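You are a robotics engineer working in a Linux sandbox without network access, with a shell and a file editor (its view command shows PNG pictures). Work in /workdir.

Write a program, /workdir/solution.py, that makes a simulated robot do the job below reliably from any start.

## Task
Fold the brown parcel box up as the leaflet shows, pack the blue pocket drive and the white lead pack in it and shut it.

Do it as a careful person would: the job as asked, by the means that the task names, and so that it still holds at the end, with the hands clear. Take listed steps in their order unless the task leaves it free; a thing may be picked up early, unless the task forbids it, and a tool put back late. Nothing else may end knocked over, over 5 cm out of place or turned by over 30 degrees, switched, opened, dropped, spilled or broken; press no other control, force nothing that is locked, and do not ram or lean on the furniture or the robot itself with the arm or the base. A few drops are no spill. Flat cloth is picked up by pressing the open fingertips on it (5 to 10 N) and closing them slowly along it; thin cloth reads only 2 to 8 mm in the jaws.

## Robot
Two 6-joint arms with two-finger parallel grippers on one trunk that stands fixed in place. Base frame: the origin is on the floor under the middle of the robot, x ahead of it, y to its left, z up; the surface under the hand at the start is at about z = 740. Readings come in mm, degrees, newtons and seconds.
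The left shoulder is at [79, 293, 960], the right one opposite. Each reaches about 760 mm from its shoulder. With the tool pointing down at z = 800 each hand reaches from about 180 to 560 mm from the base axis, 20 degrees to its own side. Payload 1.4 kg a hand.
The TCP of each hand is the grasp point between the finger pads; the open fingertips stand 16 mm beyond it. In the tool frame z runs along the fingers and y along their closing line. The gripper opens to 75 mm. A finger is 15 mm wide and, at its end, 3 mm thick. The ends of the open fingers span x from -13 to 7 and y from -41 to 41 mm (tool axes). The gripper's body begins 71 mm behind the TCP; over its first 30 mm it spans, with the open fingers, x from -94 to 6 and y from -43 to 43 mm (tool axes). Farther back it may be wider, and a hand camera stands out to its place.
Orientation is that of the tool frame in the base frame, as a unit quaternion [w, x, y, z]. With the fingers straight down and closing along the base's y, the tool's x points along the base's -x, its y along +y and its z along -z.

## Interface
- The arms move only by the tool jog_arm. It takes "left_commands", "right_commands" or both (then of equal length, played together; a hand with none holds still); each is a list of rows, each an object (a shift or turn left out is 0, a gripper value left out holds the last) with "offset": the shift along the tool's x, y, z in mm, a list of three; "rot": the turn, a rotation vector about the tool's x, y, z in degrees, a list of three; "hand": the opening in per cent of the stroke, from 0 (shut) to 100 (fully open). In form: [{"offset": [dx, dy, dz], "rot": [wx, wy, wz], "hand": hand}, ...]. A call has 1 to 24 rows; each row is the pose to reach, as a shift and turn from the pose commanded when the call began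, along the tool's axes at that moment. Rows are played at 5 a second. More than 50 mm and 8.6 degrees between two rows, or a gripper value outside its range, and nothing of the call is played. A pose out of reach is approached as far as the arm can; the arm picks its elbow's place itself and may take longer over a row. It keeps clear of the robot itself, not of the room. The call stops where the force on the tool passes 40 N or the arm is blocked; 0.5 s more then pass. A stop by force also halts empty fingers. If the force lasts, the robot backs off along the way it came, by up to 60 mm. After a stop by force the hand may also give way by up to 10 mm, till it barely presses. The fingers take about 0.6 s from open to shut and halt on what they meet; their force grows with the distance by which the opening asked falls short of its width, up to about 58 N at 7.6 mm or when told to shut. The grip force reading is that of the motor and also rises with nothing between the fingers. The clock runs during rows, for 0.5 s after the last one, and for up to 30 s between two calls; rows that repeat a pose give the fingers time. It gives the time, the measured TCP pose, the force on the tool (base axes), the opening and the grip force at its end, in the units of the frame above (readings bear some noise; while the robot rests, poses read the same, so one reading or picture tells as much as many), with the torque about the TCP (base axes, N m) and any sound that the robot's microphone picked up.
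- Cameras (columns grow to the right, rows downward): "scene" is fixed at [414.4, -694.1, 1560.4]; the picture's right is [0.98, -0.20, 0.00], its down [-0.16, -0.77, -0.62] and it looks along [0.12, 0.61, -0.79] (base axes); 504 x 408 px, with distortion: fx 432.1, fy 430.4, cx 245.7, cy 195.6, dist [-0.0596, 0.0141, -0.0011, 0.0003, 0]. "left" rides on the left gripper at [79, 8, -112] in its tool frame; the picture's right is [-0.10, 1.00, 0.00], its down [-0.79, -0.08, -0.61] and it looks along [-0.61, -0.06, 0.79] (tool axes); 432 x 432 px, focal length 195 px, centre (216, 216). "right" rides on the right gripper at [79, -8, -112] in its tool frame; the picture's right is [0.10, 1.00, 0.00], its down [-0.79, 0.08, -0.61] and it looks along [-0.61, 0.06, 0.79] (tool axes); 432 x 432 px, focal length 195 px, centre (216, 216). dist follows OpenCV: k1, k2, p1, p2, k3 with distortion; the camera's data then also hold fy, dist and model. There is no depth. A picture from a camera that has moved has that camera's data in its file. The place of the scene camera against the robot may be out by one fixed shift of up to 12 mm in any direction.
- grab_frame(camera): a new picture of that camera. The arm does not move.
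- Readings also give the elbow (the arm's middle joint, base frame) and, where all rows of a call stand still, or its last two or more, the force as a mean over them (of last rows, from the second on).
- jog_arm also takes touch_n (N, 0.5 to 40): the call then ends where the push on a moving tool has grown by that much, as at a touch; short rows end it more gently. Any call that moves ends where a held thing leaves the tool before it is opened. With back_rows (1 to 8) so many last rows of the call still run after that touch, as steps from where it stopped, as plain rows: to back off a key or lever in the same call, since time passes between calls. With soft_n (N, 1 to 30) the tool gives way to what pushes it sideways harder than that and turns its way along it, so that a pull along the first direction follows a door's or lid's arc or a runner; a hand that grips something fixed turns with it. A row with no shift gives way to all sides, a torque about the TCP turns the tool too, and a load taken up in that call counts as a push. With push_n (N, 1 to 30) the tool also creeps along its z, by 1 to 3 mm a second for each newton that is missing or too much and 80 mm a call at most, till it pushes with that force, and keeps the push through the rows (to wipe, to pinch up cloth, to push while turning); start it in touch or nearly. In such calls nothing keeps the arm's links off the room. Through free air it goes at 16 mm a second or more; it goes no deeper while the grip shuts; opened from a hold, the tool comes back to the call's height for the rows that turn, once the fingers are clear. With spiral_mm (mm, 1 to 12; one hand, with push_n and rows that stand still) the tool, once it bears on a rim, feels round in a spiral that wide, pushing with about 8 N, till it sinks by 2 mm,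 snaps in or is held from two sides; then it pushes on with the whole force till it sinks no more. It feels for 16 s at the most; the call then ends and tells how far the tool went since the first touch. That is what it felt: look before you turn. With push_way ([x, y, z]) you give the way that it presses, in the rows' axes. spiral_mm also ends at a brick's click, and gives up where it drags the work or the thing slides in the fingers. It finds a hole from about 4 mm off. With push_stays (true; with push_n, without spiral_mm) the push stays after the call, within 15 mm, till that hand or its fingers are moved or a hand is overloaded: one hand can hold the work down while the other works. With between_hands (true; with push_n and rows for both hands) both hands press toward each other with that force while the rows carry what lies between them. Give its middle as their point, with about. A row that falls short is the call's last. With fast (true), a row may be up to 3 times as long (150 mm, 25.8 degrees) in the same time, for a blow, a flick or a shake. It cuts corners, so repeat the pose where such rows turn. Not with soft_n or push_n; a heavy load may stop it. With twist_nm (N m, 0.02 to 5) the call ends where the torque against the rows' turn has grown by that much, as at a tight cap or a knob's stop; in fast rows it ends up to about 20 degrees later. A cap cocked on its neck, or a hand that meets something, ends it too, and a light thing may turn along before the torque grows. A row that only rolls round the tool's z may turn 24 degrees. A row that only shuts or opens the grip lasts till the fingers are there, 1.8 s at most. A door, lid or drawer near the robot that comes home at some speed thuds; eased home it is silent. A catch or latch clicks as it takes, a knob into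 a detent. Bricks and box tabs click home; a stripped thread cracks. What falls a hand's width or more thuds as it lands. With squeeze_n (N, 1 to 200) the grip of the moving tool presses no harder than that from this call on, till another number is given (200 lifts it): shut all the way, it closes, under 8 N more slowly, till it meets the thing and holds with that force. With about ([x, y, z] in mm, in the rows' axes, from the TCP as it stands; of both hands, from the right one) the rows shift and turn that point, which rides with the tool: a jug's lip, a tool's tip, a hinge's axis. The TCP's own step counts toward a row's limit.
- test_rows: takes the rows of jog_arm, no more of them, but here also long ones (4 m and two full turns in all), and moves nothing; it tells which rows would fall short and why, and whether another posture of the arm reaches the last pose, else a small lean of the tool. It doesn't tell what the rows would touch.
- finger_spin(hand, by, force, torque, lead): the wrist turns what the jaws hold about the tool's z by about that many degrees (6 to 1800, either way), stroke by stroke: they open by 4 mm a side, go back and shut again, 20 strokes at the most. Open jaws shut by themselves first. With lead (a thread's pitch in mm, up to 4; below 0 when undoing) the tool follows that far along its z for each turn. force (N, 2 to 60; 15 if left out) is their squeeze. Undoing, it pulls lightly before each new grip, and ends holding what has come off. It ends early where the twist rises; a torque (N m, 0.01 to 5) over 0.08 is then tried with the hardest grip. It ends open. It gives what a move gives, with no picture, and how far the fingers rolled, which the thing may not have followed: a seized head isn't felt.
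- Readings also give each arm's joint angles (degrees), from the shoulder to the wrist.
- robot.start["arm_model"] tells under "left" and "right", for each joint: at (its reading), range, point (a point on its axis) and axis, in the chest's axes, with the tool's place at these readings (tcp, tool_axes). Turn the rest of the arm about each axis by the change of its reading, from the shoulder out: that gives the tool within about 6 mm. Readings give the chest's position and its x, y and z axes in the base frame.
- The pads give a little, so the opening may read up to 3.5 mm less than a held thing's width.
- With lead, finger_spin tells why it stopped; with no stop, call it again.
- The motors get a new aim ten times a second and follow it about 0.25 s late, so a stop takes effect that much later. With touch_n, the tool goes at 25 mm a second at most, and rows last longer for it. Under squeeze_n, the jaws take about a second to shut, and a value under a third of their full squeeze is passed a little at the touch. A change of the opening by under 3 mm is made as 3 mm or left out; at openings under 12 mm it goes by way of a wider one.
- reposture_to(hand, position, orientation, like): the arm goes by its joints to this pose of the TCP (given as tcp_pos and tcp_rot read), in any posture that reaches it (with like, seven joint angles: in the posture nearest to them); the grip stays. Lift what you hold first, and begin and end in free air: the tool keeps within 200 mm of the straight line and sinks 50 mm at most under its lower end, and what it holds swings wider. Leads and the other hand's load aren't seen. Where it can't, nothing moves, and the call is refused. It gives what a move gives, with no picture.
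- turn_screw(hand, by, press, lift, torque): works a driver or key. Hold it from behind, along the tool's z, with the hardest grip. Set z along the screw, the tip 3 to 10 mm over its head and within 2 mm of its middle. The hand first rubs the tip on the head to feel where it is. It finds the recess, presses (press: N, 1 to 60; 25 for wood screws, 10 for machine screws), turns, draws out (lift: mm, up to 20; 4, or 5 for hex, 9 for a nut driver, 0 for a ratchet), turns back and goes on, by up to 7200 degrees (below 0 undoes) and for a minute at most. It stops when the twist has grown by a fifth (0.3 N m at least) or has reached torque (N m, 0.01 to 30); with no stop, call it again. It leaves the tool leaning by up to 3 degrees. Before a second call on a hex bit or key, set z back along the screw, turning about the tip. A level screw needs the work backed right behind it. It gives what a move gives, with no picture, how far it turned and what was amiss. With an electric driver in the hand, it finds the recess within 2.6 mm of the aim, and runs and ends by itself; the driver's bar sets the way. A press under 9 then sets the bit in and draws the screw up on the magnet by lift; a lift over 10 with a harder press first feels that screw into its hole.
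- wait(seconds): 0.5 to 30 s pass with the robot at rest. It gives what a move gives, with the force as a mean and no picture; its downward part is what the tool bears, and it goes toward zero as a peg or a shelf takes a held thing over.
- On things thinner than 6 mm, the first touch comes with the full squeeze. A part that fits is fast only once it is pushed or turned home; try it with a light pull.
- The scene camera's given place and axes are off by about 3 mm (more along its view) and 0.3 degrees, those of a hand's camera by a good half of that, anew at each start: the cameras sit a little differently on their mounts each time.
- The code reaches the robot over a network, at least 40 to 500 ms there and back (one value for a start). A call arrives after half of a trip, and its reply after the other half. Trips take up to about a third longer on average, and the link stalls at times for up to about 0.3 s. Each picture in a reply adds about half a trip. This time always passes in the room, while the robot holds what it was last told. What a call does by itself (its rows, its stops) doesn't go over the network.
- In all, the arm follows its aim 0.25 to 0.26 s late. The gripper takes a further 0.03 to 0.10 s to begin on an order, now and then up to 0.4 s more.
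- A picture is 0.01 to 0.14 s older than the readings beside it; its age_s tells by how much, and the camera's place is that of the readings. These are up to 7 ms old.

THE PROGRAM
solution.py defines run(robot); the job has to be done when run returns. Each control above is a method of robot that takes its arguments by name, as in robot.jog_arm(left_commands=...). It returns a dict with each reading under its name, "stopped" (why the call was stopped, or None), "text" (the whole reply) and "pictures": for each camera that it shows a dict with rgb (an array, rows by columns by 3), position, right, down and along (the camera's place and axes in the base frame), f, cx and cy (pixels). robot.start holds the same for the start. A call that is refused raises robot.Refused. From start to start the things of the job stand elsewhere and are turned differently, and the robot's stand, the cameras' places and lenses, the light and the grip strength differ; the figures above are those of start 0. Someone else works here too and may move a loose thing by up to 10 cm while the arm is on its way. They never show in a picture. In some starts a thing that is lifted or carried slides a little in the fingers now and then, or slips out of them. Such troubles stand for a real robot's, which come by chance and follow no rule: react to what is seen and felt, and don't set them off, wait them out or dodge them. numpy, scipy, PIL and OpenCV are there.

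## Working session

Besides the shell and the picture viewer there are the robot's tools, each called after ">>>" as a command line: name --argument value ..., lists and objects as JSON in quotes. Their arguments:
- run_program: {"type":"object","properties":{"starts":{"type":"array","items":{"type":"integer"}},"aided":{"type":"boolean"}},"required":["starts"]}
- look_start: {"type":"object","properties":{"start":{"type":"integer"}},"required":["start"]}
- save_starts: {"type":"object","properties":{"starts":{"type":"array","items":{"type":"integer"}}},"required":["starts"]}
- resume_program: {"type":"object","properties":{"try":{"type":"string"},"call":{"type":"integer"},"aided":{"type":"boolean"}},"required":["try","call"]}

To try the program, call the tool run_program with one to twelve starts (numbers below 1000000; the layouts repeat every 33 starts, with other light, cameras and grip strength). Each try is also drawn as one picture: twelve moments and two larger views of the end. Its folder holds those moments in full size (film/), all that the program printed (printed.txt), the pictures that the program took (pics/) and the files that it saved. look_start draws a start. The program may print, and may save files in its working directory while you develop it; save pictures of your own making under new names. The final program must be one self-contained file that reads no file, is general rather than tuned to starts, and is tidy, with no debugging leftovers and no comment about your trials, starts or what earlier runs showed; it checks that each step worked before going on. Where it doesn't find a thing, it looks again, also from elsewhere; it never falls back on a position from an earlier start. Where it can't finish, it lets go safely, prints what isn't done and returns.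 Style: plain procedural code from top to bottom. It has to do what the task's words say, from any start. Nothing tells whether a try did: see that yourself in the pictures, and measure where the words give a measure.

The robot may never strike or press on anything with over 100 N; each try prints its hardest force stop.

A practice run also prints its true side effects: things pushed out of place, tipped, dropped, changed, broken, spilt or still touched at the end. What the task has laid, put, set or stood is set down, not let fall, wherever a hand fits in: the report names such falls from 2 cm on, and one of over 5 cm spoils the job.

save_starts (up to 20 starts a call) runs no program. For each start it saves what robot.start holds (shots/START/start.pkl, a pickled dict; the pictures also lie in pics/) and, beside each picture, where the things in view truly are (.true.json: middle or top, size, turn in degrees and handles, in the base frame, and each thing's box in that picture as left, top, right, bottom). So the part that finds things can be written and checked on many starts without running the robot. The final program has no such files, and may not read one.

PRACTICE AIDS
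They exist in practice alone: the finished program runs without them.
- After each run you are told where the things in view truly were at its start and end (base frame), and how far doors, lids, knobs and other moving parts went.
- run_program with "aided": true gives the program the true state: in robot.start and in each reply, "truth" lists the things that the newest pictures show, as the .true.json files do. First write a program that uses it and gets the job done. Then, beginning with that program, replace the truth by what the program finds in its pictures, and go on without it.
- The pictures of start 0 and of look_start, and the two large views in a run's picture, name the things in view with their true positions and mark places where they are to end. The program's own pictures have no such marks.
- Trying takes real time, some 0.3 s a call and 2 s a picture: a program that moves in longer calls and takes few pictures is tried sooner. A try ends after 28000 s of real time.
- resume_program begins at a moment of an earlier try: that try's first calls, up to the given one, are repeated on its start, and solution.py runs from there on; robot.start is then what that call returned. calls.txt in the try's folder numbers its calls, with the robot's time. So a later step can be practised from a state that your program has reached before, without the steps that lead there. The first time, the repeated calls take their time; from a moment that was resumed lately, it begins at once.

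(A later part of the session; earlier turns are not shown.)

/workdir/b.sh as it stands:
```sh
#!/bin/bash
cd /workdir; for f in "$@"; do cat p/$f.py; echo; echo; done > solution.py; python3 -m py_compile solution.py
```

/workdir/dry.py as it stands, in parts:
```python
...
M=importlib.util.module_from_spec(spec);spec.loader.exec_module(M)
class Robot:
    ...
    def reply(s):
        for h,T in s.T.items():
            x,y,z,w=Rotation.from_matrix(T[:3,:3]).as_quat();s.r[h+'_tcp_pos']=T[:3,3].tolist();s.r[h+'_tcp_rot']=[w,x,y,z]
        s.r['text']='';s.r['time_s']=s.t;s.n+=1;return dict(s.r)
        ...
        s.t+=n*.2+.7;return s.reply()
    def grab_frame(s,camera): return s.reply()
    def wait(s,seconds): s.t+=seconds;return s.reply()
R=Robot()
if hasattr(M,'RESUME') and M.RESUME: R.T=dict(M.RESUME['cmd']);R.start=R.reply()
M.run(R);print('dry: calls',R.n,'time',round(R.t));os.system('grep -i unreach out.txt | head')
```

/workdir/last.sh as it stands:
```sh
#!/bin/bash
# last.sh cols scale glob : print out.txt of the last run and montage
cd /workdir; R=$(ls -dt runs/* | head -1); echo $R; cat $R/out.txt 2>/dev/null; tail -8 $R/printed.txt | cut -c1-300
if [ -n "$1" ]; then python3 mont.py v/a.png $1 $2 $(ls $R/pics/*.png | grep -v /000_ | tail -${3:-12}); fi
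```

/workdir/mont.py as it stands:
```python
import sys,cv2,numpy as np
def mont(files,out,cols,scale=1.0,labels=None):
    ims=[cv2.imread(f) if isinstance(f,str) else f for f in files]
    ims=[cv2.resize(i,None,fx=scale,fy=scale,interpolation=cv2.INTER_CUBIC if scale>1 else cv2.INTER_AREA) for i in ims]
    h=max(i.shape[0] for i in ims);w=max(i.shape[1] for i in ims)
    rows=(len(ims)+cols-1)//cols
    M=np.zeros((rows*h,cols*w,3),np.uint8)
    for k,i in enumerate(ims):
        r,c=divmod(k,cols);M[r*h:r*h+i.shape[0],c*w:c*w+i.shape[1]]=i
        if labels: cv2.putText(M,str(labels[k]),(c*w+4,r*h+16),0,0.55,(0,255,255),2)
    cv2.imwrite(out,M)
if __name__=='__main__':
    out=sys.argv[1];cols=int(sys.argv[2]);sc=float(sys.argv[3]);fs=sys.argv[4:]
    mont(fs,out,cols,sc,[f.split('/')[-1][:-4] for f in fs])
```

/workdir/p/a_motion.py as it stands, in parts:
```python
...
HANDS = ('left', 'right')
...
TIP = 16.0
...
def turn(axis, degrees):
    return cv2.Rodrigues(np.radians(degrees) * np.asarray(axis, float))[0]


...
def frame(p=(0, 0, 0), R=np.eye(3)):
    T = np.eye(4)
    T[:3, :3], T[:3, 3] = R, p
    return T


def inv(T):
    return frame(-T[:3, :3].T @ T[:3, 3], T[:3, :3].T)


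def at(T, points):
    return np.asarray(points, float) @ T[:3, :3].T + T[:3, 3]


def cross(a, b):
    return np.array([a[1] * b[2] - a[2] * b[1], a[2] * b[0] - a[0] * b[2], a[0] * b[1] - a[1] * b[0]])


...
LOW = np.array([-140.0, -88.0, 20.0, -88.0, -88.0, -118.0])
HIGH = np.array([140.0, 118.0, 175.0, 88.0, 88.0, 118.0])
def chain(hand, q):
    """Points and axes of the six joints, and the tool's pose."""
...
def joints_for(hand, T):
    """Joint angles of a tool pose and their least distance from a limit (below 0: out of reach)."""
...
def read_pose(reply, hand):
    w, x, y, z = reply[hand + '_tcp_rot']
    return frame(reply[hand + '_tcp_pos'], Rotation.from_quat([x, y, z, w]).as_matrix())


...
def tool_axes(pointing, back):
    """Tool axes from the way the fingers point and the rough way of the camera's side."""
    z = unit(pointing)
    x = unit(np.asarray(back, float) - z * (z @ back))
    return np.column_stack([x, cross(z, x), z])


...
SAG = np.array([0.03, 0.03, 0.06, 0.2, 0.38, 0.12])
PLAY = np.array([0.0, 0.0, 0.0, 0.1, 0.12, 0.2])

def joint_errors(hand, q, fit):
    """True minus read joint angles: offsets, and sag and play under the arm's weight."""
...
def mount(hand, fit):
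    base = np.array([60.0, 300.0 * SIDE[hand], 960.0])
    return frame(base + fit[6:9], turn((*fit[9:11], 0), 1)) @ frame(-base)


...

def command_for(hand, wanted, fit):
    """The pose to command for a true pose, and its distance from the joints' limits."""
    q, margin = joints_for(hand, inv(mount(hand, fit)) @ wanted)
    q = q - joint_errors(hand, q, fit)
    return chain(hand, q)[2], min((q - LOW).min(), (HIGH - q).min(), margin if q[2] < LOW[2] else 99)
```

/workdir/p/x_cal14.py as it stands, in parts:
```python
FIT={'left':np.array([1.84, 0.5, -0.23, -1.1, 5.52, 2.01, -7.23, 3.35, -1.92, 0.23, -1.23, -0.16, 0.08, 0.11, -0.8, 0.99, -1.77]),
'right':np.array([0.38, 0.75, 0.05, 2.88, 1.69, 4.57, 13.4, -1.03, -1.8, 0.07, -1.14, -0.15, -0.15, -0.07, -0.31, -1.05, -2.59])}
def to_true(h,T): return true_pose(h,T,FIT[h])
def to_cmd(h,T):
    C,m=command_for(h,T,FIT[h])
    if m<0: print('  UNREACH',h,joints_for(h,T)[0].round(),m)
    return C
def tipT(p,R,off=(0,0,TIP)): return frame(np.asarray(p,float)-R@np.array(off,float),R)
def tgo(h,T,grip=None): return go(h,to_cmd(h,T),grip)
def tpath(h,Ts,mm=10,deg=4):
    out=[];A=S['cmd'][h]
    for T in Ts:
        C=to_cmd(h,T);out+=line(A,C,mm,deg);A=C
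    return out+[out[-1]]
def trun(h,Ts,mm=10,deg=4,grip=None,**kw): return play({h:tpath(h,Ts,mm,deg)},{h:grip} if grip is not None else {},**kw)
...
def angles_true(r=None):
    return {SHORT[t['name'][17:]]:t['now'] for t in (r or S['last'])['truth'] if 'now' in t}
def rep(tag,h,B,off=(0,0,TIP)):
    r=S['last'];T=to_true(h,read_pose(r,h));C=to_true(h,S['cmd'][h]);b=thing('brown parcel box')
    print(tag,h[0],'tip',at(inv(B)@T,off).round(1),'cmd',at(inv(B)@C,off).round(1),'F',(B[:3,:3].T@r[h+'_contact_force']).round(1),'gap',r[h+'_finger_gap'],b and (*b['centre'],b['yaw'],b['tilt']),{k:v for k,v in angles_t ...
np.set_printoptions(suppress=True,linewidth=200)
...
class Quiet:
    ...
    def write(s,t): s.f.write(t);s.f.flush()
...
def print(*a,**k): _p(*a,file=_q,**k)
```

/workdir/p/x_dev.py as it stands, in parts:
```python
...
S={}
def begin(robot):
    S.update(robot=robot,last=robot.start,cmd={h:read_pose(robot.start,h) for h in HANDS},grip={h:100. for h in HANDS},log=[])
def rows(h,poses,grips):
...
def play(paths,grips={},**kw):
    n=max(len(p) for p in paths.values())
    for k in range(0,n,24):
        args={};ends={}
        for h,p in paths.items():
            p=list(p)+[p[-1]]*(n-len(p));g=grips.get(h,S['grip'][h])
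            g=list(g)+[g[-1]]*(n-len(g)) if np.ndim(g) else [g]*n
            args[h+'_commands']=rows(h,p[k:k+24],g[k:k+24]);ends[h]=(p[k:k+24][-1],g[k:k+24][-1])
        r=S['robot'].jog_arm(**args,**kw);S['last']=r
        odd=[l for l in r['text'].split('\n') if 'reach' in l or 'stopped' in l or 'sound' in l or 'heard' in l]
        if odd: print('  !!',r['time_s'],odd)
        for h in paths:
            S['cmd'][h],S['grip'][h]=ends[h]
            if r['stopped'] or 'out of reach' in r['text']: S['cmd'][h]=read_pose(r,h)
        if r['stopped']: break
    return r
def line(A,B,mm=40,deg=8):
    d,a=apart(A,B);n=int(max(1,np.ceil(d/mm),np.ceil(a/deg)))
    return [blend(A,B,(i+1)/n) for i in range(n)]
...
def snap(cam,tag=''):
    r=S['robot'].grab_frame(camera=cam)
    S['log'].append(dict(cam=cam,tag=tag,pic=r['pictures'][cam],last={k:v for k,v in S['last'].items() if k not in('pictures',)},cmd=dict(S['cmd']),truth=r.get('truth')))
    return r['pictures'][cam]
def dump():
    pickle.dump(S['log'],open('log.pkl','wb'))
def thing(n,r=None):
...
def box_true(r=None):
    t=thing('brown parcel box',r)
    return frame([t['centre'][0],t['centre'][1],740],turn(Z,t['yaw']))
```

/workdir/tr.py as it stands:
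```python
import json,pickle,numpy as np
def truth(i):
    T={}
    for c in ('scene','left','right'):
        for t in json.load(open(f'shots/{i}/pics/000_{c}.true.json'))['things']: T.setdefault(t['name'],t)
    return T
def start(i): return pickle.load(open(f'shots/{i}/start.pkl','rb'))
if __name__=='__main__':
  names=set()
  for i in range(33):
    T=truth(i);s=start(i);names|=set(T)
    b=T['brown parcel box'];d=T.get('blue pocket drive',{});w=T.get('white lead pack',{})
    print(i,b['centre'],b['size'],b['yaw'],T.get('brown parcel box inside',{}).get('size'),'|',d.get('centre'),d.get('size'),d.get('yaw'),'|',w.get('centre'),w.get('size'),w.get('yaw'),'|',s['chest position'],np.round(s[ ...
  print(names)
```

```bash
cd /workdir; cat > p/x_prim.py <<'E'
def cs(a): return np.array([np.cos(np.radians(a)),0,np.sin(np.radians(a))])
CREASE={'side+':((84,0),0,49),'side-':((-84,0),180,49),'wing+':((79.4,220),0,40.6),'wing-':((-79.4,220),180,40.6),'flap':((0,283.5),90,40),
 'inner':((0,-137.3),-90,46.7),'front':((0,-81.6),-90,49),'back':((0,81.6),90,49)}
class K:
    def __init__(k,h,name,cam):
        k.h,k.name=h,name;p,yaw,k.L=CREASE[name];k.B=box_true()@frame((*p,0),turn(Z,yaw))
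        k.c=np.sign(k.B[:3,1]@np.array(cam,float));k.s=np.sign(tool_axes(-Z,k.c*Y)[0,1]);k.th=angles_true().get(name,0)
    def T(k,p,a,y):
        "tip point p (crease frame), roll a, y: offset of that point from the middle towards outside"
        R=turn(Y,-a)@tool_axes(-Z,k.c*Y);k.off=(-3,k.s*y,TIP)
        return k.B@tipT(p,R,k.off)
    def rep(k,tag): rep(tag,k.h,k.B,k.off)
def steps(h,Ts,gaps,**kw):
    return play({h:[to_cmd(h,T) for T in Ts]},{h:[float(np.clip(g/.75,0,100)) for g in gaps]},**kw)
def drag(h,x,y,yaw,cam):
    B=box_true();R=B[:3,:3]@tool_axes(-Z,np.sign(B[:3,1]@np.array(cam,float))*Y)
    D=inv(B)@tipT(at(B,(0,40,0)),R);G=frame((x,y,740),turn(Z,yaw));up=lambda z:frame((0,0,z))
    tgo(h,up(60)@B@D,100);trun(h,[up(8)@B@D,up(-3)@B@D],mm=20);rep('press',h,B)
    trun(h,[up(-3)@G@D],mm=12);rep('dragged',h,G);trun(h,[up(60)@G@D],mm=30);rep('up',h,G)
def edge_lift(k,top=25,sq=14):
    h=k.h;g=k.L+14
    trun(h,[k.T((-8,0,20),-3,-g/2)],grip=g/.75,mm=40,deg=8)
    trun(h,[k.T((-8,0,6),-3,-g/2),k.T((-8,0,-7),-3,-g/2)]);k.rep('down')
    g=k.L+7
    trun(h,[k.T((-8,0,-7),-3,-g/2)]*2,grip=0,squeeze_n=sq);k.rep('squeeze')
    trun(h,[k.T((-8,0,-7-a/10),a,-g/2) for a in np.arange(4,top+1,7)],deg=8);k.rep('rot')
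    trun(h,[k.T((-8,0,-4),top,-37)]*2+[k.T((-10,0,25),10,-37)],grip=100,mm=30,deg=8);k.rep('up')
def squeeze_rise(k,a0=-8,top=120,sq=15):
    h=k.h;th=k.th;E=lambda t:k.L*cs(t)+(0,0,1.5);e=E(th);d=e[2]-1
    g=k.L*.8
    out=np.array([e[0]+8-d*np.tan(np.radians(-a0)),0,1])
    trun(h,[k.T(out+(0,0,30),a0,g/2)],grip=g/.75,mm=40,deg=8)
    trun(h,[k.T(out-(0,0,2),a0,g/2)]);k.rep('down')
    Ts=[];gs=[]
    for t in np.linspace(th,90,9):
        a=a0*(90-t)/(90-th);m=90+a-t;gg=min(d*np.tan(np.radians(m))+3,g-8)
        Ts.append(k.T(E(t)-d*cs(90+a)-(0,0,2),a,gg/2))
    steps(h,[Ts[0]]*2+Ts+Ts[-1:],[0],squeeze_n=sq);k.rep('rise')
    trun(h,[k.T(E(t)-d*cs(t)-(0,0,1),t-90,0) for t in np.linspace(90,top,9)],deg=8,squeeze_n=200);k.rep('roll')
    trun(h,[k.T(E(t)-d*cs(t),t-90,0) for t in np.linspace(top,.558*(top-9),9)],deg=8);k.rep('back')
    t=.558*(top-9)
    trun(h,[k.T(E(t)-d*cs(t),t-90,0)]*2+[k.T(E(t)+30*cs(t),t-90,0)],grip=40);k.rep('free')
E
cat > p/e4.py <<'E'
def run(robot):
    begin(robot);h='right'
    drag(h,350,-230,180,-Y)
    trun(h,[frame((100,0,0))@to_true(h,S['cmd'][h])],mm=40)
    for name in ('side-','side+'):
        edge_lift(K(h,name,-Y))
        if name=='side+': edge_lift(K(h,name,-Y))
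        squeeze_rise(K(h,name,-Y))
        T=to_true(h,S['cmd'][h]);trun(h,[frame((0,0,50))@T],mm=40)
        snap(h)
        trun(h,[frame((280,-230,860),tool_axes(-Z,-Y))],mm=40,deg=8)
    snap('scene');dump()
E
./b.sh a_motion b_model x_dev x_cal14 x_prim e4; python3 dry.py 14
```

```text
  UNREACH right [ 28.  84.  14.  84.  -1. -72.] -35.24220320733113
  UNREACH right [ 28.  85.  14.  83.  -1. -72.] -33.990282296448044
  UNREACH right [ 28.  87.  14.  82.  -1. -72.] -33.14801218318266
  UNREACH right [ 28.  87.  14.  82.  -1. -72.] -29.846104481634114
  UNREACH right [ 28.  87.  14.  82.  -1. -72.] -29.846104481634114
  UNREACH right [ 27.  83.  14.  90.  -2. -73.] -71.08535800522722
  UNREACH right [ 27.  86.  14.  87.  -2. -73.] -68.15940166437414
  UNREACH right [ 27.  86.  14.  87.  -2. -74.] -75.80516095575612
  UNREACH right [ 27.  86.  14.  87.  -2. -74.] -75.80516095575612
  UNREACH right [ 27.  86.  14.  87.  -2. -74.] -75.80516095575612
DRY reach 5 right [ 28.  83.  14.  82.  -3. -76.] -6
DRY reach 5 right [ 28.  83.  14.  82.  -3. -76.] -6
DRY reach 6 right [ 28.  84.  15.  80.  -3. -76.] -5
DRY reach 6 right [ 28.  85.  14.  80.  -3. -76.] -6
DRY reach 6 right [ 28.  85.  15.  79.  -3. -76.] -5
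DRY reach 6 right [ 28.  86.  14.  79.  -3. -76.] -6
DRY reach 6 right [ 28.  86.  14.  79.  -3. -76.] -6
DRY reach 7 right [ 28.  86.  14.  79.  -3. -76.] -6
DRY reach 7 right [ 28.  86.  14.  79.  -3. -76.] -6
DRY reach 7 right [ 28.  86.  14.  79.  -3. -76.] -6
DRY reach 10 right [ 27.  83.  14.  87.  -4. -77.] -6
DRY reach 10 right [ 27.  83.  14.  87.  -4. -77.] -6
DRY reach 11 right [ 27.  82.  17.  85.  -4. -77.] -3
DRY reach 11 right [ 27.  84.  17.  84.  -4. -77.] -3
DRY reach 11 right [ 27.  86.  14.  84.  -4. -77.] -6
DRY reach 11 right [ 27.  86.  14.  84.  -4. -77.] -6
DRY reach 12 right [ 27.  86.  14.  84.  -4. -77.] -6
DRY reach 12 right [ 27.  86.  14.  84.  -4. -77.] -6
DRY reach 12 right [ 27.  86.  14.  84.  -4. -77.] -6
DRY reach 12 right [ 27.  85.  14.  84.  -4. -77.] -6
DRY reach 12 right [ 27.  84.  14.  84.  -4. -77.] -6
DRY reach 12 right [ 27.  83.  14.  84.  -4. -77.] -6
DRY reach 12 right [ 28.  82.  14.  84.  -3. -77.] -6
DRY reach 12 right [ 28.  81.  14.  84.  -3. -76.] -6
DRY reach 12 right [ 28.  81.  14.  84.  -3. -76.] -6
DRY reach 12 right [ 29.  80.  14.  83.  -2. -75.] -6
DRY reach 13 right [ 29.  77.  19.  80.  -2. -75.] -1
DRY reach 14 right [ 28.  80.  14.  88.  -4. -76.] -6
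DRY reach 14 right [ 28.  81.  14.  90.  -5. -76.] -6
DRY reach 14 right [ 28.  81.  14.  92.  -6. -77.] -6
DRY reach 14 right [ 27.  82.  14.  94.  -6. -77.] -6
DRY reach 14 right [ 27.  82.  14.  96.  -7. -78.] -8
DRY reach 14 right [ 27.  82.  14.  98.  -8. -78.] -10
DRY reach 14 right [ 27.  83.  14.  99.  -8. -79.] -11
DRY reach 14 right [ 26.  84.  14. 101.  -9. -79.] -13
DRY reach 14 right [ 26.  84.  14. 103.  -9. -80.] -15
DRY reach 14 right [ 26.  85.  14. 105. -10. -80.] -17
DRY reach 14 right [ 26.  85.  14. 105. -10. -80.] -17
DRY reach 15 right [ 26.  85.  14. 105. -10. -80.] -17
DRY reach 15 right [ 26.  85.  14. 105. -10. -80.] -17
DRY reach 15 right [ 26.  83.  16. 105. -10. -80.] -17
DRY reach 15 right [ 26.  83.  16. 106. -10. -80.] -18
DRY reach 15 right [ 26.  83.  14. 107. -10. -81.] -19
DRY reach 15 right [ 26.  83.  14. 107. -10. -81.] -19
DRY reach 16 right [ 26.  78.  19. 107. -10. -81.] -19
DRY reach 16 right [ 26.  77.  14. 113. -10. -81.] -25
DRY reach 16 right [ 26.  77.  14. 113. -10. -81.] -25
DRY reach 32 right [ 31.  69.  45.  91. -13. -76.] -3
DRY reach 32 right [ 31.  69.  45.  91. -13. -76.] -3
DRY reach 33 right [ 31.  69.  45.  91. -13. -76.] -3
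dry: calls 39 time 72
```

```bash
cd /workdir; python3 - <<'E'
s=open('dry.py').read()
s=s.replace("    def grab_frame(","""    def dry_box(s,x,y,yaw):
        for t in s.r['truth']:
            if t['name']=='brown parcel box': t['centre']=[x,y,741];t['yaw']=yaw
    def grab_frame(""")
s=s.replace("M.run(R);","""import io,contextlib
b=io.StringIO()
with contextlib.redirect_stdout(b): M.run(R)
L=b.getvalue().splitlines();print('\\n'.join(L[:14]),len(L))
""")
open('dry.py','w').write(s)
s=open('p/x_prim.py').read()
s=s.replace("rep('up',h,G)\n","rep('up',h,G)\n    if type(S['robot']).__name__=='Robot' and 'dry_box' in type(S['robot']).__dict__: S['robot'].dry_box(x,y,yaw)\n")
open('p/x_prim.py','w').write(s)
E
./b.sh a_motion b_model x_dev x_cal14 x_prim e4; python3 dry.py 14
```

```text
  UNREACH right [ 13.  77.  29. 102.  -6. -79.] -3.932578505061116
  UNREACH right [ 13.  77.  29. 102.  -6. -79.] -3.932578505061116
  UNREACH right [ 13.  77.  29. 102.  -6. -79.] -3.932578505061116
  UNREACH right [ 13.  81.  14. 112.  -6. -79.] -24.497336027436546
  UNREACH right [ 13.  76.  14. 117.  -6. -79.] -39.52207201266428
DRY reach 14 right [ 13.  70.  43.  92.  -8. -83.] -4
DRY reach 14 right [ 13.  70.  43.  92.  -8. -83.] -4
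DRY reach 15 right [ 13.  70.  43.  92.  -8. -83.] -4
DRY reach 15 right [ 13.  70.  43.  92.  -8. -83.] -4
DRY reach 15 right [ 13.  71.  39.  95.  -8. -83.] -7
DRY reach 15 right [ 13.  72.  35.  98.  -8. -83.] -10
DRY reach 15 right [ 13.  74.  29. 101.  -8. -83.] -13
DRY reach 15 right [ 13.  81.  14. 109.  -8. -83.] -21
DRY reach 15 right [ 13.  81.  14. 109.  -8. -83.] -21
DRY reach 16 right [ 13.  76.  19. 110.  -8. -83.] -22
DRY reach 16 right [ 13.  75.  14. 115.  -8. -83.] -27
DRY reach 16 right [ 13.  75.  14. 115.  -8. -83.] -27 12
dry: calls 39 time 70
```

```bash
cd /workdir; python3 - <<'E'
s=open('p/x_prim.py').read()
i=s.index('def squeeze_rise')
s=s[:i]+'''def squeeze_rise(k,a0=-8,top=120,sq=15):
    h=k.h;th=k.th;E=lambda t:k.L*cs(t)+(0,0,1.5);e=E(th);d=e[2]-1
    g=k.L*.8
    def hold(t,a,low):
        gg=min(d*np.tan(np.radians(90+a-t))+3,g-8)
        return k.T(E(t)-d*cs(90+a)-(0,0,low),a,gg/2),gg
    out=np.array([e[0]+8-d*np.tan(np.radians(-a0)),0,1])
    trun(h,[k.T(out+(0,0,30),a0,g/2)],grip=g/.75,mm=40,deg=8)
    trun(h,[k.T(out-(0,0,2),a0,g/2)]);k.rep('down')
    Ts=[hold(t,a0*(90-t)/(90-th),2)[0] for t in np.linspace(th,90,9)]
    steps(h,[Ts[0]]*2+Ts+Ts[-1:],[0],squeeze_n=sq);k.rep('rise')
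    trun(h,[hold(t,t-90,1)[0] for t in np.linspace(90,top,9)],deg=8,squeeze_n=200);k.rep('roll')
    trun(h,[hold(t,t-90,0)[0] for t in np.linspace(top,90+a0,9)],deg=8);k.rep('back')
    Ts,gs=zip(*[hold(t,a0,0) for t in np.linspace(90+a0,.558*(top-9)-5,4)])
    steps(h,list(Ts)+[Ts[-1]]*2,list(gs)+[30,30]);k.rep('free')
'''
open('p/x_prim.py','w').write(s)
E
./b.sh a_motion b_model x_dev x_cal14 x_prim e4; python3 dry.py 14
```

```text
 0
dry: calls 39 time 69
```

>>> run_program --starts '[14]' --aided true

```text
start 14: the program ran to its end; ended at 77 s after 39 calls; force stops 2, the hardest at 42 N; side effects: none; picture: runs/013_start14/film.png
truly, at the start (base frame, mm): brown parcel box middle [457.0, -95.0, 741.0], turned -170.0 degrees; blue pocket drive middle [451.0, 251.0, 748.0], turned 68.0 degrees; brown parcel box inside top [458.0, -97.0, 743.0], turned -170.0 degrees; white lead pack middle [299.0, 215.0, 750.0], turned -19.0 degrees; brown parcel box right side middle [350.0, -114.0, 741.0], turned to 0.0 degrees (shut 90.0, open 0.0); brown parcel box right front ear middle [332.0, -8.0, 741.0], turned to -0.0 degrees (shut 90.0, open 0.0); brown parcel box front wall middle [439.0, 9.0, 741.0], turned to -0.0 degrees (shut 90.0, open 0.0); brown parcel box right back ear middle [368.0, -218.0, 741.0], turned to 0.0 degrees (shut 90.0, open 0.0); brown parcel box wall top middle [435.0, 37.0, 741.0], turned to -0.0 degrees (shut 90.0, open 0.0); brown parcel box inner wall middle [430.0, 64.0, 741.0], turned to 0.0 degrees (shut 90.0, open 0.0); brown parcel box back wall middle [475.0, -200.0, 741.0], turned to -0.0 degrees (shut 90.0, open 0.0); brown parcel box left side middle [565.0, -77.0, 741.0], turned to 0.0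 degrees (shut 90.0, open 0.0); brown parcel box left front ear middle [546.0, 29.0, 741.0], turned to -0.0 degrees (shut 90.0, open 0.0); brown parcel box right lid wing middle [396.0, -320.0, 741.0], turned to 0.0 degrees (shut 90.0, open 0.0); brown parcel box left back ear middle [582.0, -181.0, 741.0], turned to 0.0 degrees (shut 90.0, open 0.0); brown parcel box lid middle [493.0, -300.0, 741.0], turned to 0.0 degrees (shut 90.0, open 0.0)
truly, at the end (base frame, mm): brown parcel box middle [383.0, -193.0, 742.0], turned -169.0 degrees; blue pocket drive middle [451.0, 251.0, 748.0], turned 68.0 degrees; brown parcel box inside top [383.0, -195.0, 743.0], turned -169.0 degrees; white lead pack middle [299.0, 215.0, 750.0], turned -19.0 degrees; brown parcel box right side middle [277.0, -214.0, 747.0], turned to 11.9 degrees (shut 90.0, open 0.0); brown parcel box right back ear middle [297.0, -318.0, 747.0], turned to 0.3 degrees (shut 90.0, open 0.0); brown parcel box right front ear middle [257.0, -108.0, 747.0], turned to 0.3 degrees (shut 90.0, open 0.0); brown parcel box back wall middle [403.0, -298.0, 741.0], turned to -0.0 degrees (shut 90.0, open 0.0); brown parcel box front wall middle [363.0, -89.0, 742.0], turned to 0.1 degrees (shut 90.0, open 0.0); brown parcel box wall top middle [358.0, -62.0, 742.0], turned to -0.1 degrees (shut 90.0, open 0.0); brown parcel box right lid wing middle [327.0, -419.0, 742.0], turned to 0.4 degrees (shut 90.0, open 0.0); brown parcel box inner wall middle [352.0, -35.0, 742.0], turned to -0.1 degrees (shut 90.0, open 0.0); brown parcel box left side middle [490.0, -172.0, 742.0], turned to 0.0 degrees (shut 90.0, open 0.0); brown parcel box lid middle [423.0, -397.0, 741.0], turned to 0.0 degrees (shut 90.0,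 open 0.0); brown parcel box left back ear middle [510.0, -276.0, 742.0], turned to 0.5 degrees (shut 90.0, open 0.0); brown parcel box left front ear middle [469.0, -67.0, 742.0], turned to 0.3 degrees (shut 90.0, open 0.0)
truly, parts that move: brown parcel box right side turns from 90 (shut) to 0 (open) degrees: 0 at the start, 0 to 35.3 on the way, 11.9 at the end; brown parcel box right front ear turns from 90 (shut) to 0 (open) degrees: -0 at the start, -0 to 0.4 on the way, 0.3 at the end; brown parcel box front wall turns from 90 (shut) to 0 (open) degrees: -0 at the start, -0 to 0.5 on the way, 0.1 at the end; brown parcel box right back ear turns from 90 (shut) to 0 (open) degrees: 0 at the start, 0 to 0.3 on the way, 0.3 at the end; brown parcel box wall top turns from 90 (shut) to 0 (open) degrees: -0 at the start, -0.1 to -0 on the way, -0.1 at the end; brown parcel box inner wall turns from 90 (shut) to 0 (open) degrees: 0 at the start, -0.1 to 0 on the way, -0.1 at the end; brown parcel box back wall turns from 90 (shut) to 0 (open) degrees: -0 at the start, -0 to 0.2 on the way, -0 at the end; brown parcel box left side turns from 90 (shut) to 0 (open) degrees: 0 at the start, -0.2 to 0.6 on the way, 0 at the end
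```

```bash
cd /workdir; ./last.sh 3 0.9 6
```

```text
runs/013_start14
press r tip [ 0.9 41.6  1.2] cmd [ 0.9 40.4 -3. ] F [-3.  -1.   7.9] gap 75.1 (457.0, -95.0, 741.0, -170.0, 0) {}
  !! 9.7 ['stopped in row 16 (right hand): the force on the tool passed its limit at 40 N (the readings are from after the stop); the commanded pose is now the measured one']
dragged r tip [-53.7   7.    9.2] cmd [-53.7   7.    9.2] F [-1.  -0.8 14.3] gap 74.9 (400.0, -186.0, 741.0, -170.0, 0) {}
up r tip [ 7.3 41.7 59.2] cmd [ 0.9 40.3 60. ] F [-0.7 -0.9 -1.5] gap 75.1 (399.0, -186.0, 741.0, -170.0, 0) {}
down r tip [-14.8  -2.9   2.5] cmd [-8.6 -0.2 -6.9] F [-2.3  2.3 21.1] gap 62.6 (399.0, -186.0, 741.0, -170.0, 0) {}
squeeze r tip [-5.8 -3.3  0.1] cmd [-8.6 -0.2 -6.9] F [-2.8  1.9 18.8] gap 46.6 (399.0, -186.0, 742.0, -170.0, 0) {}
rot r tip [-6.6 -2.7 -7.5] cmd [-8.2 -0.1 -9.6] F [-3.5 -0.3  8.9] gap 12.1 (402.0, -185.0, 741.0, -170.0, 0) {}
up r tip [-16.3  -1.8  21.2] cmd [-10.2  -0.1  24.9] F [-4.3 -0.7 -0.2] gap 75.1 (394.0, -188.0, 742.0, -169.0, 0) {}
down r tip [50.2 -2.5 -1.2] cmd [56.8 -0.1 -1. ] F [3.7 1.1 6.8] gap 39.2 (394.0, -188.0, 742.0, -169.0, 0) {}
rise r tip [-7.2 -2.3 42.8] cmd [-0.9 -0.3 48. ] F [ 3.8  0.2 -1.1] gap 0.0 (392.0, -189.0, 742.0, -169.0, 0) {}
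roll r tip [-31.3  -1.8  38. ] cmd [-24.4  -0.1  42.4] F [ 3.9  0.3 -2.6] gap 0.0 (392.0, -189.0, 742.0, -169.0, 0) {}
back r tip [ 0.8 -1.3 44.6] cmd [ 6.6 -0.1 49.5] F [-7.  -1.4  0.7] gap 0.0 (392.0, -189.0, 742.0, -169.0, 0) {}
free r tip [19.9 -1.  37.5] cmd [26.5 -0.1 42.1] F [-6.4  0.1  0.7] gap 30.1 (392.0, -189.0, 742.0, -169.0, 0) {}
down r tip [ 1.9  3.5 -1.5] cmd [-7.6  0.2 -7.1] F [ 5.9 -6.4 30.3] gap 62.5 (392.0, -189.0, 741.0, -169.0, 0) {}
squeeze r tip [-1.9  3.2 -0.6] cmd [-7.6  0.2 -7.1] F [ 5.2 -5.9 28.7] gap 48.8 (392.0, -189.0, 741.0, -169.0, 0) {}
rot r tip [ 0.7  4.4 -3. ] cmd [-7.9  0.2 -9.5] F [-4.8 -1.1 16.2] gap 32.6 (386.0, -192.0, 742.0, -169.0, 0) {'side+': 5.9}
up r tip [-2.6  1.7 24.8] cmd [-9.9  0.2 25. ] F [-2.5  0.6 -1. ] gap 74.9 (384.0, -193.0, 742.0, -169.0, 0) {'side+': 6.4}
  !! 53.4 ['stopped in row 5 (right hand): the force on the tool passed its limit at 42 N (the readings are from after the stop); the commanded pose is now the measured one']
down r tip [-0.3  2.9  2.4] cmd [-0.3  2.9  2.4] F [ 0.9 -1.1  6.2] gap 63.0 (384.0, -193.0, 741.0, -169.0, 0) {'side+': 6.4}
squeeze r tip [-1.6  4.  -1.3] cmd [-7.6  0.2 -7.1] F [ 7.2 -7.3 32.3] gap 47.9 (384.0, -193.0, 741.0, -169.0, 0) {'side+': 6.5}
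rot r tip [-2.1  3.2 -0.2] cmd [-7.9  0.2 -9.5] F [-1.9 -1.9 16.4] gap 45.4 (384.0, -193.0, 741.0, -169.0, 0) {'side+': 35.3}
up r tip [-8.8 -0.9 25.7] cmd [-9.9  0.2 25. ] F [-2.9 -0.7 -0.1] gap 75.1 (384.0, -193.0, 742.0, -169.0, 0) {'side+': 11.0}
down r tip [55.8  0.2  0.4] cmd [54.9  0.1 -1. ] F [ 1.3 -0.1 10.7] gap 39.1 (384.0, -193.0, 742.0, -169.0, 0) {'side+': 8.6}
rise r tip [ 2.3 -0.1 39. ] cmd [ 0.9  0.4 38.7] F [2.1 1.2 0.4] gap 0.0 (383.0, -193.0, 742.0, -169.0, 0) {'side+': 11.9}
roll r tip [-18.7  -0.2  35.5] cmd [-19.5   0.2  34.4] F [2.4 0.3 1. ] gap 0.0 (383.0, -193.0, 742.0, -169.0, 0) {'side+': 11.9}
back r tip [ 7.6  0.1 40.6] cmd [ 5.6  0.1 40.2] F [-2.5 -0.5  0. ] gap 0.0 (383.0, -193.0, 742.0, -169.0, 0) {'side+': 11.9}
free r tip [27.2  1.2 33.2] cmd [25.5  0.1 32.8] F [-1.6 -0.7 -0.8] gap 29.5 (383.0, -193.0, 742.0, -169.0, 0) {'side+': 11.9}
```

```bash
cd /workdir; cat > z1.py <<'E'
import pickle,glob
for f in ('a_motion',): exec(open(f'p/{f}.py').read())
np.set_printoptions(suppress=True,linewidth=200,precision=2)
A=[]
for f in sorted(glob.glob('runs/*/log.pkl')):
    if '013' in f or '011' in f: continue
    for e in pickle.load(open(f,'rb')):
        for h in HANDS:
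            r=e['last'];T=read_pose(r,h);q=joints_for(h,T)[0];qc=joints_for(h,e['cmd'][h])[0]
            p,ax,_=chain(h,q);F=np.array(r[h+'_contact_force']);M=np.array(r[h+'_moment'])
            tau=np.array([a@(np.cross((T[:3,3]-o)/1000,F)+M) for o,a in zip(p,ax)])
            A.append(np.r_[q-qc,tau,np.linalg.norm(F)])
            if np.linalg.norm(F)>7: print(f[5:8],h[0],(q-qc),tau)
A=np.array(A)
for j in range(6):
    ok=np.abs(A[:,j])<8
    x,y=np.radians(A[ok,j]),A[ok,6+j];c=np.polyfit(x,y,1);print(j,c,np.std(y-np.polyval(c,x)),np.std(y),np.std(A[A[:,12]<4,j]))
E
python3 z1.py
```

```text
004 l [ 0.05  0.2  -0.12  0.09  0.07 -0.05] [-0.73 -0.69 -2.39 -1.91  0.25  0.24]
004 l [-0.03 -0.28  0.89 -0.7   0.07 -0.18] [ 0.31  1.37  2.14  2.11 -0.09 -0.35]
004 r [ 0.02  0.26 -0.22 -0.08 -0.11  0.23] [-0.12  1.51  2.86  2.36  0.02  0.12]
004 r [-0.13  0.06 -0.31  0.31 -0.35 -0.28] [ 0.44  1.4   2.64  2.4  -0.13 -0.4 ]
004 l [-0.1   0.1  -0.44  0.03 -0.05 -0.01] [ 1.12  1.62  2.45  2.48 -0.31 -0.42]
004 l [-0.03 -0.51  0.69 -0.27  0.04  0.08] [ 0.2   1.34  2.04  1.75 -0.14  0.28]
005 r [-0.12 -0.88 -0.42  1.62 -0.1   0.22] [ 0.21 -5.08 -1.57  0.87  0.    0.08]
005 r [-0.12 -0.88 -0.42  1.62 -0.1   0.22] [ 0.21 -5.08 -1.57  0.87  0.    0.08]
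005 r [-0.12 -0.88 -0.42  1.62 -0.1   0.22] [ 0.65 -5.24 -1.77  0.81 -0.26  0.16]
005 l [-0.03 -0.72 -0.29  1.42  0.07 -0.15] [-0.22 -4.72 -1.05  0.92 -0.18 -0.04]
005 r [-0.13 -0.87 -0.45  1.64 -0.1   0.21] [ 0.72 -5.   -1.73  0.77 -0.23  0.15]
005 l [-0.38 -0.9   0.11  2.5   3.05 -1.14] [-2.56 -4.69 -0.69  1.31  0.72 -0.25]
005 r [-0.14 -0.85 -0.48  1.64 -0.09  0.31] [ 0.27 -5.12 -1.99  0.59 -0.06  0.12]
005 r [-0.18 -0.79 -0.6   1.82 -0.22  0.27] [ 0.29 -5.18 -2.11  0.52 -0.1   0.09]
005 r [-0.17 -0.78 -0.61  1.82 -0.22  0.29] [ 0.4  -5.25 -2.24  0.44 -0.1   0.06]
005 r [-0.17 -0.78 -0.61  1.82 -0.22  0.29] [ 0.11 -5.57 -2.54  0.32  0.    0.05]
005 r [-0.17 -0.78 -0.61  1.82 -0.22  0.29] [ 0.11 -5.57 -2.54  0.32  0.    0.05]
005 r [-0.17 -0.78 -0.61  1.82 -0.22  0.29] [ 0.15 -5.53 -2.73  0.17 -0.03  0.06]
005 r [-0.17 -0.78 -0.61  1.82 -0.22  0.29] [ 0.15 -5.53 -2.73  0.17 -0.03  0.06]
005 r [-0.17 -0.78 -0.61  1.82 -0.22  0.29] [ 0.15 -5.53 -2.73  0.17 -0.03  0.06]
006 l [-0.62 -0.73  0.23  2.95  3.6  -1.23] [-3.35 -3.51 -0.07  1.76  0.85 -0.29]
006 r [-0.05 -0.87 -0.54  1.42  0.27  0.37] [ 0.22 -6.09 -2.9   0.26 -0.04  0.09]
006 r [-0.1  -0.97 -0.37  1.22  0.14  0.31] [ 0.33 -6.63 -3.12  0.27 -0.09  0.09]
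006 r [-0.1  -0.97 -0.37  1.22  0.14  0.31] [ 0.52 -6.48 -2.89  0.4  -0.13  0.08]
006 r [-0.09 -0.96 -0.38  1.22  0.14  0.32] [-0.21 -6.27 -2.97  0.21  0.1   0.03]
006 r [-0.09 -0.96 -0.38  1.22  0.14  0.32] [ 0.07 -6.41 -3.01  0.28  0.01  0.03]
006 r [-0.09 -0.96 -0.38  1.22  0.14  0.32] [ 0.07 -6.41 -3.01  0.28  0.01  0.03]
006 r [-0.09 -0.96 -0.38  1.22  0.14  0.32] [ 0.07 -6.41 -3.01  0.28  0.01  0.03]
007 l [-0.68 -0.44  0.24  2.58  4.02 -1.27] [-2.79 -2.45 -0.23  1.14  0.81 -0.24]
007 r [ 0.03 -0.88 -0.51  1.31  0.54  0.33] [-0.12 -5.79 -2.49  0.46  0.1   0.07]
007 r [ 0.07 -0.91 -0.45  0.81  0.64  0.49] [-0.17 -6.16 -2.69  0.41  0.12  0.08]
007 r [ 0.07 -0.88 -0.51  0.85  0.64  0.48] [ 0.06 -5.89 -2.62  0.35  0.06  0.05]
007 r [ 0.03 -0.87 -0.53  0.88  0.51  0.35] [-0.19 -6.12 -2.7   0.33  0.14  0.05]
007 r [ 0.03 -0.87 -0.53  0.88  0.51  0.35] [-0.15 -5.65 -2.44  0.4   0.13  0.04]
007 r [ 0.03 -0.87 -0.53  0.88  0.51  0.35] [-0.15 -5.65 -2.44  0.4   0.13  0.04]
007 r [ 0.03 -0.87 -0.53  0.88  0.51  0.35] [-0.15 -5.65 -2.44  0.4   0.13  0.04]
008 l [-0.06 -1.64  2.15 -0.31 -0.35  0.02] [-0.62 -3.9  -1.53  0.71 -0.23 -0.07]
008 l [-0.12 -2.92  4.68 -2.27  1.71 -0.41] [-1.28 -3.6  -1.18  1.07  0.38 -0.16]
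008 l [-0.57 -7.03 15.55  0.02  0.94 -0.45] [-3.16 -1.44  1.03  2.78  1.14 -0.41]
008 l [-0.52 -7.32 16.31  1.65  2.   -1.76] [-2.34 -1.82  1.3   3.49  0.96 -0.62]
008 l [-0.52 -7.32 16.31  1.65  2.   -1.76] [-2.34 -1.82  1.3   3.49  0.96 -0.62]
009 r [ 0.05 -0.58 -0.36  1.33  0.65  0.21] [ 0.4  -3.87 -0.8   0.86  0.49  0.09]
009 r [ 0.07 -0.63 -0.26  1.26  0.75  0.38] [ 1.51 -4.29 -2.19  0.    0.02 -0.01]
009 r [-0.05 -0.46  0.11  1.26 -0.69  2.79] [ 0.76 -3.41 -0.13  1.38 -0.28  0.08]
009 r [ 0.07 -0.3  -0.21  2.33  0.49  0.64] [ 0.32 -1.71  0.16  0.95  0.07  0.17]
010 r [ 0.27 -0.92 -0.98  3.45  0.66  0.58] [ 2.19 -7.93 -3.06  0.63  0.2   0.07]
010 r [ 0.22 -1.2  -0.29  2.61  0.46  0.42] [ 1.53 -7.25 -3.81  0.25  0.15  0.01]
012 r [-0.05  0.   -0.13 -0.12  0.33  0.04] [ 0.1   0.68  2.31  2.2  -0.02  0.4 ]
0 [75.29 -0.01] 0.4993968341137044 0.5464099070520528 0.16868633071282718
1 [53.04 -0.54] 1.755946332724283 1.925341471841449 0.25893935495833054
2 [24.44 -0.26] 1.096358308344306 1.1205031415212634 0.4261873303235504
3 [10.32  0.09] 0.7357766905768778 0.7481486182839934 0.3827045953347043
4 [14.49 -0.  ] 0.14276409067625778 0.19650575427854516 0.32308879526982553
5 [ 8.93 -0.01] 0.10929449703356817 0.12169580897324304 0.18436632584481763
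```

```bash
cd /workdir
python3 - <<'E'
s=open('p/a_motion.py').read()
i=s.index('def command_for')
s=s[:i]+'''def command_for(hand, wanted, fit, push=(0, 0, 0)):
    """The pose to command for a true pose and a push at the fingertips, and its distance from the joints' limits."""
    q, margin = joints_for(hand, inv(mount(hand, fit)) @ wanted)
    points, axes, T = chain(hand, q)
    torque = (np.cross(at(T, (-3, 0, TIP)) - points, push) * axes).sum(1) / 1000
    q = q - joint_errors(hand, q, fit) + GIVE * torque
    return chain(hand, q)[2], min((q - LOW).min(), (HIGH - q).min(), margin if q[2] < LOW[2] else 99)
'''
s=s.replace("PLAY = np","GIVE = np.array([0.22, 0.19, 0.28, 2.6, 4.8, 4.6])\nPLAY = np")
open('p/a_motion.py','w').write(s)

s=open('p/x_dev.py').read()
s=s.replace("grip={h:100. for h in HANDS},log=[])","grip={h:100. for h in HANDS},log=[],calls=[],n=0)\n    if RESUME: S.update(RESUME)")
s=s.replace("import pickle\nS={}","import pickle\nS={}\nRESUME=None")
s=s.replace("if r['stopped'] or 'out of reach' in r['text']: S['cmd'][h]=read_pose(r,h)\n","if r['stopped'] or 'out of reach' in r['text'] or 'push_n' in kw: S['cmd'][h]=read_pose(r,h)\n        note(r)\n")
s=s.replace("def line(A,B","""def note(r):
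    S['n']+=1;S['calls'].append(dict(n=S['n'],cmd=dict(S['cmd']),grip=dict(S['grip']),r={k:v for k,v in r.items() if k!='pictures'}))
def sync(h):
    x,y,z,w=Rotation.from_matrix(S['cmd'][h][:3,:3]).as_quat()
    S['last']=S['robot'].reposture_to(hand=h,position=S['cmd'][h][:3,3].tolist(),orientation=[w,x,y,z],like=list(S['last'][h+'_joint angles']));note(S['last'])
def line(A,B""")
s=s.replace("r=S['robot'].grab_frame(camera=cam)\n","r=S['robot'].grab_frame(camera=cam);note(r)\n")
s=s.replace("pickle.dump(S['log'],open('log.pkl','wb'))","pickle.dump(S['log'],open('log.pkl','wb'));pickle.dump(S['calls'],open('calls.pkl','wb'))")
open('p/x_dev.py','w').write(s)

s=open('p/x_cal14.py').read()
s=s.replace("def to_cmd(h,T):\n    C,m=command_for(h,T,FIT[h])","def to_cmd(h,T,push=(0,0,0)):\n    C,m=command_for(h,T,FIT[h],push)")
s=s.replace("print(tag,h[0],","print(S['n'],tag,h[0],")
open('p/x_cal14.py','w').write(s)

s=open('dry.py').read()
s=s.replace("    def grab_frame(","    def reposture_to(s,**k): return s.reply()\n    def test_rows(s,**k): return s.reply()\n    def grab_frame(")
open('dry.py','w').write(s)
E
cat > res.py <<'E'
# res.py RUN CALL : write p/x_res.py holding the commanded state after that call
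import sys,pickle,glob,numpy as np
C=pickle.load(open(glob.glob(f'runs/{sys.argv[1]}*/calls.pkl')[0],'rb'))
c=[c for c in C if c['n']==int(sys.argv[2])][0]
open('p/x_res.py','w').write("RESUME=dict(n=%d,grip=%r,cmd={%s})\n"%(c['n'],{h:float(g) for h,g in c['grip'].items()},','.join("%r:np.array(%r)"%(h,T.tolist()) for h,T in c['cmd'].items())))
pickle.dump(c['r'],open('/tmp/res_reply.pkl','wb'));print(c['r']['time_s'])
E
python3 - <<'E'
s=open('/workdir/dry.py').read()
s=s.replace("R.T=dict(M.RESUME['cmd']);R.start=R.reply()","R.T=dict(M.RESUME['cmd']);R.r.update(pickle.load(open('/tmp/res_reply.pkl','rb')));R.start=R.reply()")
open('/workdir/dry.py','w').write(s)
E
cat > p/x_prim.py <<'E'
def cs(a): return np.array([np.cos(np.radians(a)),0,np.sin(np.radians(a))])
CREASE={'side+':((84,0),0,49),'side-':((-84,0),180,49),'wing+':((79.4,220),0,40.6),'wing-':((-79.4,220),180,40.6),'flap':((0,283.5),90,40),
 'inner':((0,-137.3),-90,46.7),'front':((0,-81.6),-90,49),'back':((0,81.6),90,49)}
DRY=lambda:'dry_box' in type(S['robot']).__dict__
class K:
    def __init__(k,h,name,cam):
        k.h,k.name=h,name;p,yaw,k.L=CREASE[name];k.B=box_true()@frame((*p,0),turn(Z,yaw))
        k.c=np.sign(k.B[:3,1]@np.array(cam,float));k.s=np.sign(tool_axes(-Z,k.c*Y)[0,1]);k.th=angles_true().get(name,0)
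    def T(k,p,a,y):
        "tip point p (crease frame), roll a, y: offset of that point from the middle towards outside"
        R=turn(Y,-a)@tool_axes(-Z,k.c*Y);k.off=(-3,k.s*y,TIP)
        return k.B@tipT(p,R,k.off)
    def rep(k,tag): rep(tag,k.h,k.B,k.off)
def steps(h,Ts,gaps,press=0,**kw):
    press=np.broadcast_to(press,len(Ts))
    return play({h:[to_cmd(h,T,-Z*f) for T,f in zip(Ts,press)]},{h:[float(np.clip(g/.75,0,100)) for g in gaps]},**kw)
def drag(h,x,y,yaw,cam):
    B=box_true();R=B[:3,:3]@tool_axes(-Z,np.sign(B[:3,1]@np.array(cam,float))*Y)
    D=inv(B)@tipT(at(B,(0,40,0)),R);G=frame((x,y,740),turn(Z,yaw));up=lambda z:frame((0,0,z))
    tgo(h,up(60)@B@D,100);trun(h,[up(10)@B@D,up(2)@B@D],mm=20);rep('press',h,B)
    trun(h,[up(2)@B@D]*2+[up(2)@G@D],mm=12,push_n=5);rep('dragged',h,G);trun(h,[up(60)@G@D],mm=30);rep('up',h,G);sync(h);rep('sync',h,G)
    if DRY(): S['robot'].dry_box(x,y,yaw)
def pinned(k,top=38,sq=14,N=20,final=None):
    h=k.h;th=k.th;b=float(np.clip(67-k.L*np.cos(np.radians(th)),8,k.L+7))
    if th<4: b=10
    g0=b+k.L*np.cos(np.radians(th));g=min(g0+7,75);p=np.array([-b,0,3.]);a0=-3
    trun(h,[k.T(p+Z*(15+k.L*np.sin(np.radians(th))),a0,-g/2)],grip=g/.75,mm=40,deg=8)
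    path=tpath(h,[k.T(p+Z*4,a0,-g/2),k.T(p-Z,a0,-g/2)],mm=15)
    play({h:path+[to_cmd(h,k.T(p,a0,-g/2),-Z*f) for f in (N/2,N,N)]});k.rep('down b=%d'%b)
    hh=k.L*np.sin(np.radians(th))-g0*np.sin(np.radians(a0))-1.5
    def gap(a):
        t=np.arange(th,180.);e=np.stack([b+k.L*np.cos(np.radians(t)),k.L*np.sin(np.radians(t))-1.5],1)
        i=np.argmin(np.abs(e@[-np.sin(np.radians(a)),np.cos(np.radians(a))]-hh)+(t>100+a)*99)
        return e[i]@[np.cos(np.radians(a)),np.sin(np.radians(a))]
    A=[a0,a0]+list(np.linspace(a0,top,int((top-a0)/7)+2)[1:])
    G=[gap(a) for a in A]
    gend=max(b*.55,G[-1]-25) if not final else b*.8
    if th>35: A+=[top]*3;G+=list(np.linspace(G[-1],gend,4)[1:])
    A+=[top];G+=[G[-1]]
    steps(h,[k.T(p,a,-g/2) for a,g in zip(A,G)],[max(g-12,gend) for g in G],N,squeeze_n=sq);k.rep('rolled')
    if final:
        A=[];G=[]
        for t in np.linspace(130,final,8):
            e=32*cs(t)+1.5*cs(t-90)+(b,0,-1.5);A.append(min(top,np.degrees(np.arctan2(e[2],e[0]))));G.append(np.linalg.norm(e))
        A+=A[-1:];G+=G[-1:]
        steps(h,[k.T(p,a,-g/2) for a,g in zip(A,G)],G,N);k.rep('flat')
        A=A[::-1];G=G[::-1]
        steps(h,[k.T(p,a,-g/2) for a,g in zip(A,G)],G,N)
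    G=list(np.linspace(G[-1],75,5)[1:]);A=list(np.linspace(top,top-20,5)[1:])
    Ts=[k.T(p,a,-g/2) for a,g in zip(A,G)];G+=[75]*3
    Ts+=[k.T(p+Z*z,a,-37.5) for z,a in ((4,top-20),(25,top-26),(55,top-32))]
    steps(h,Ts,G,[N,N,N*.7,N*.4,0,0,0]);k.rep('up')
E
cat > p/e4.py <<'E'
def run(robot):
    begin(robot);h='right'
    drag(h,370,-180,180,-Y)
    for name in ('side-','side+'):
        for i in range(6):
            k=K(h,name,-Y)
            if DRY(): k.th=[0,9,30,46,78,90][i]
            if k.th>86: break
            pinned(k,top=25 if k.th<4 else 38,sq=14 if k.th<35 else 24,final=172 if k.th>68 else None)
        snap(h)
    snap('scene');dump()
E
./b.sh a_motion b_model x_dev x_cal14 x_prim e4; python3 dry.py 14
```

```text
 0
dry: calls 52 time 104
```

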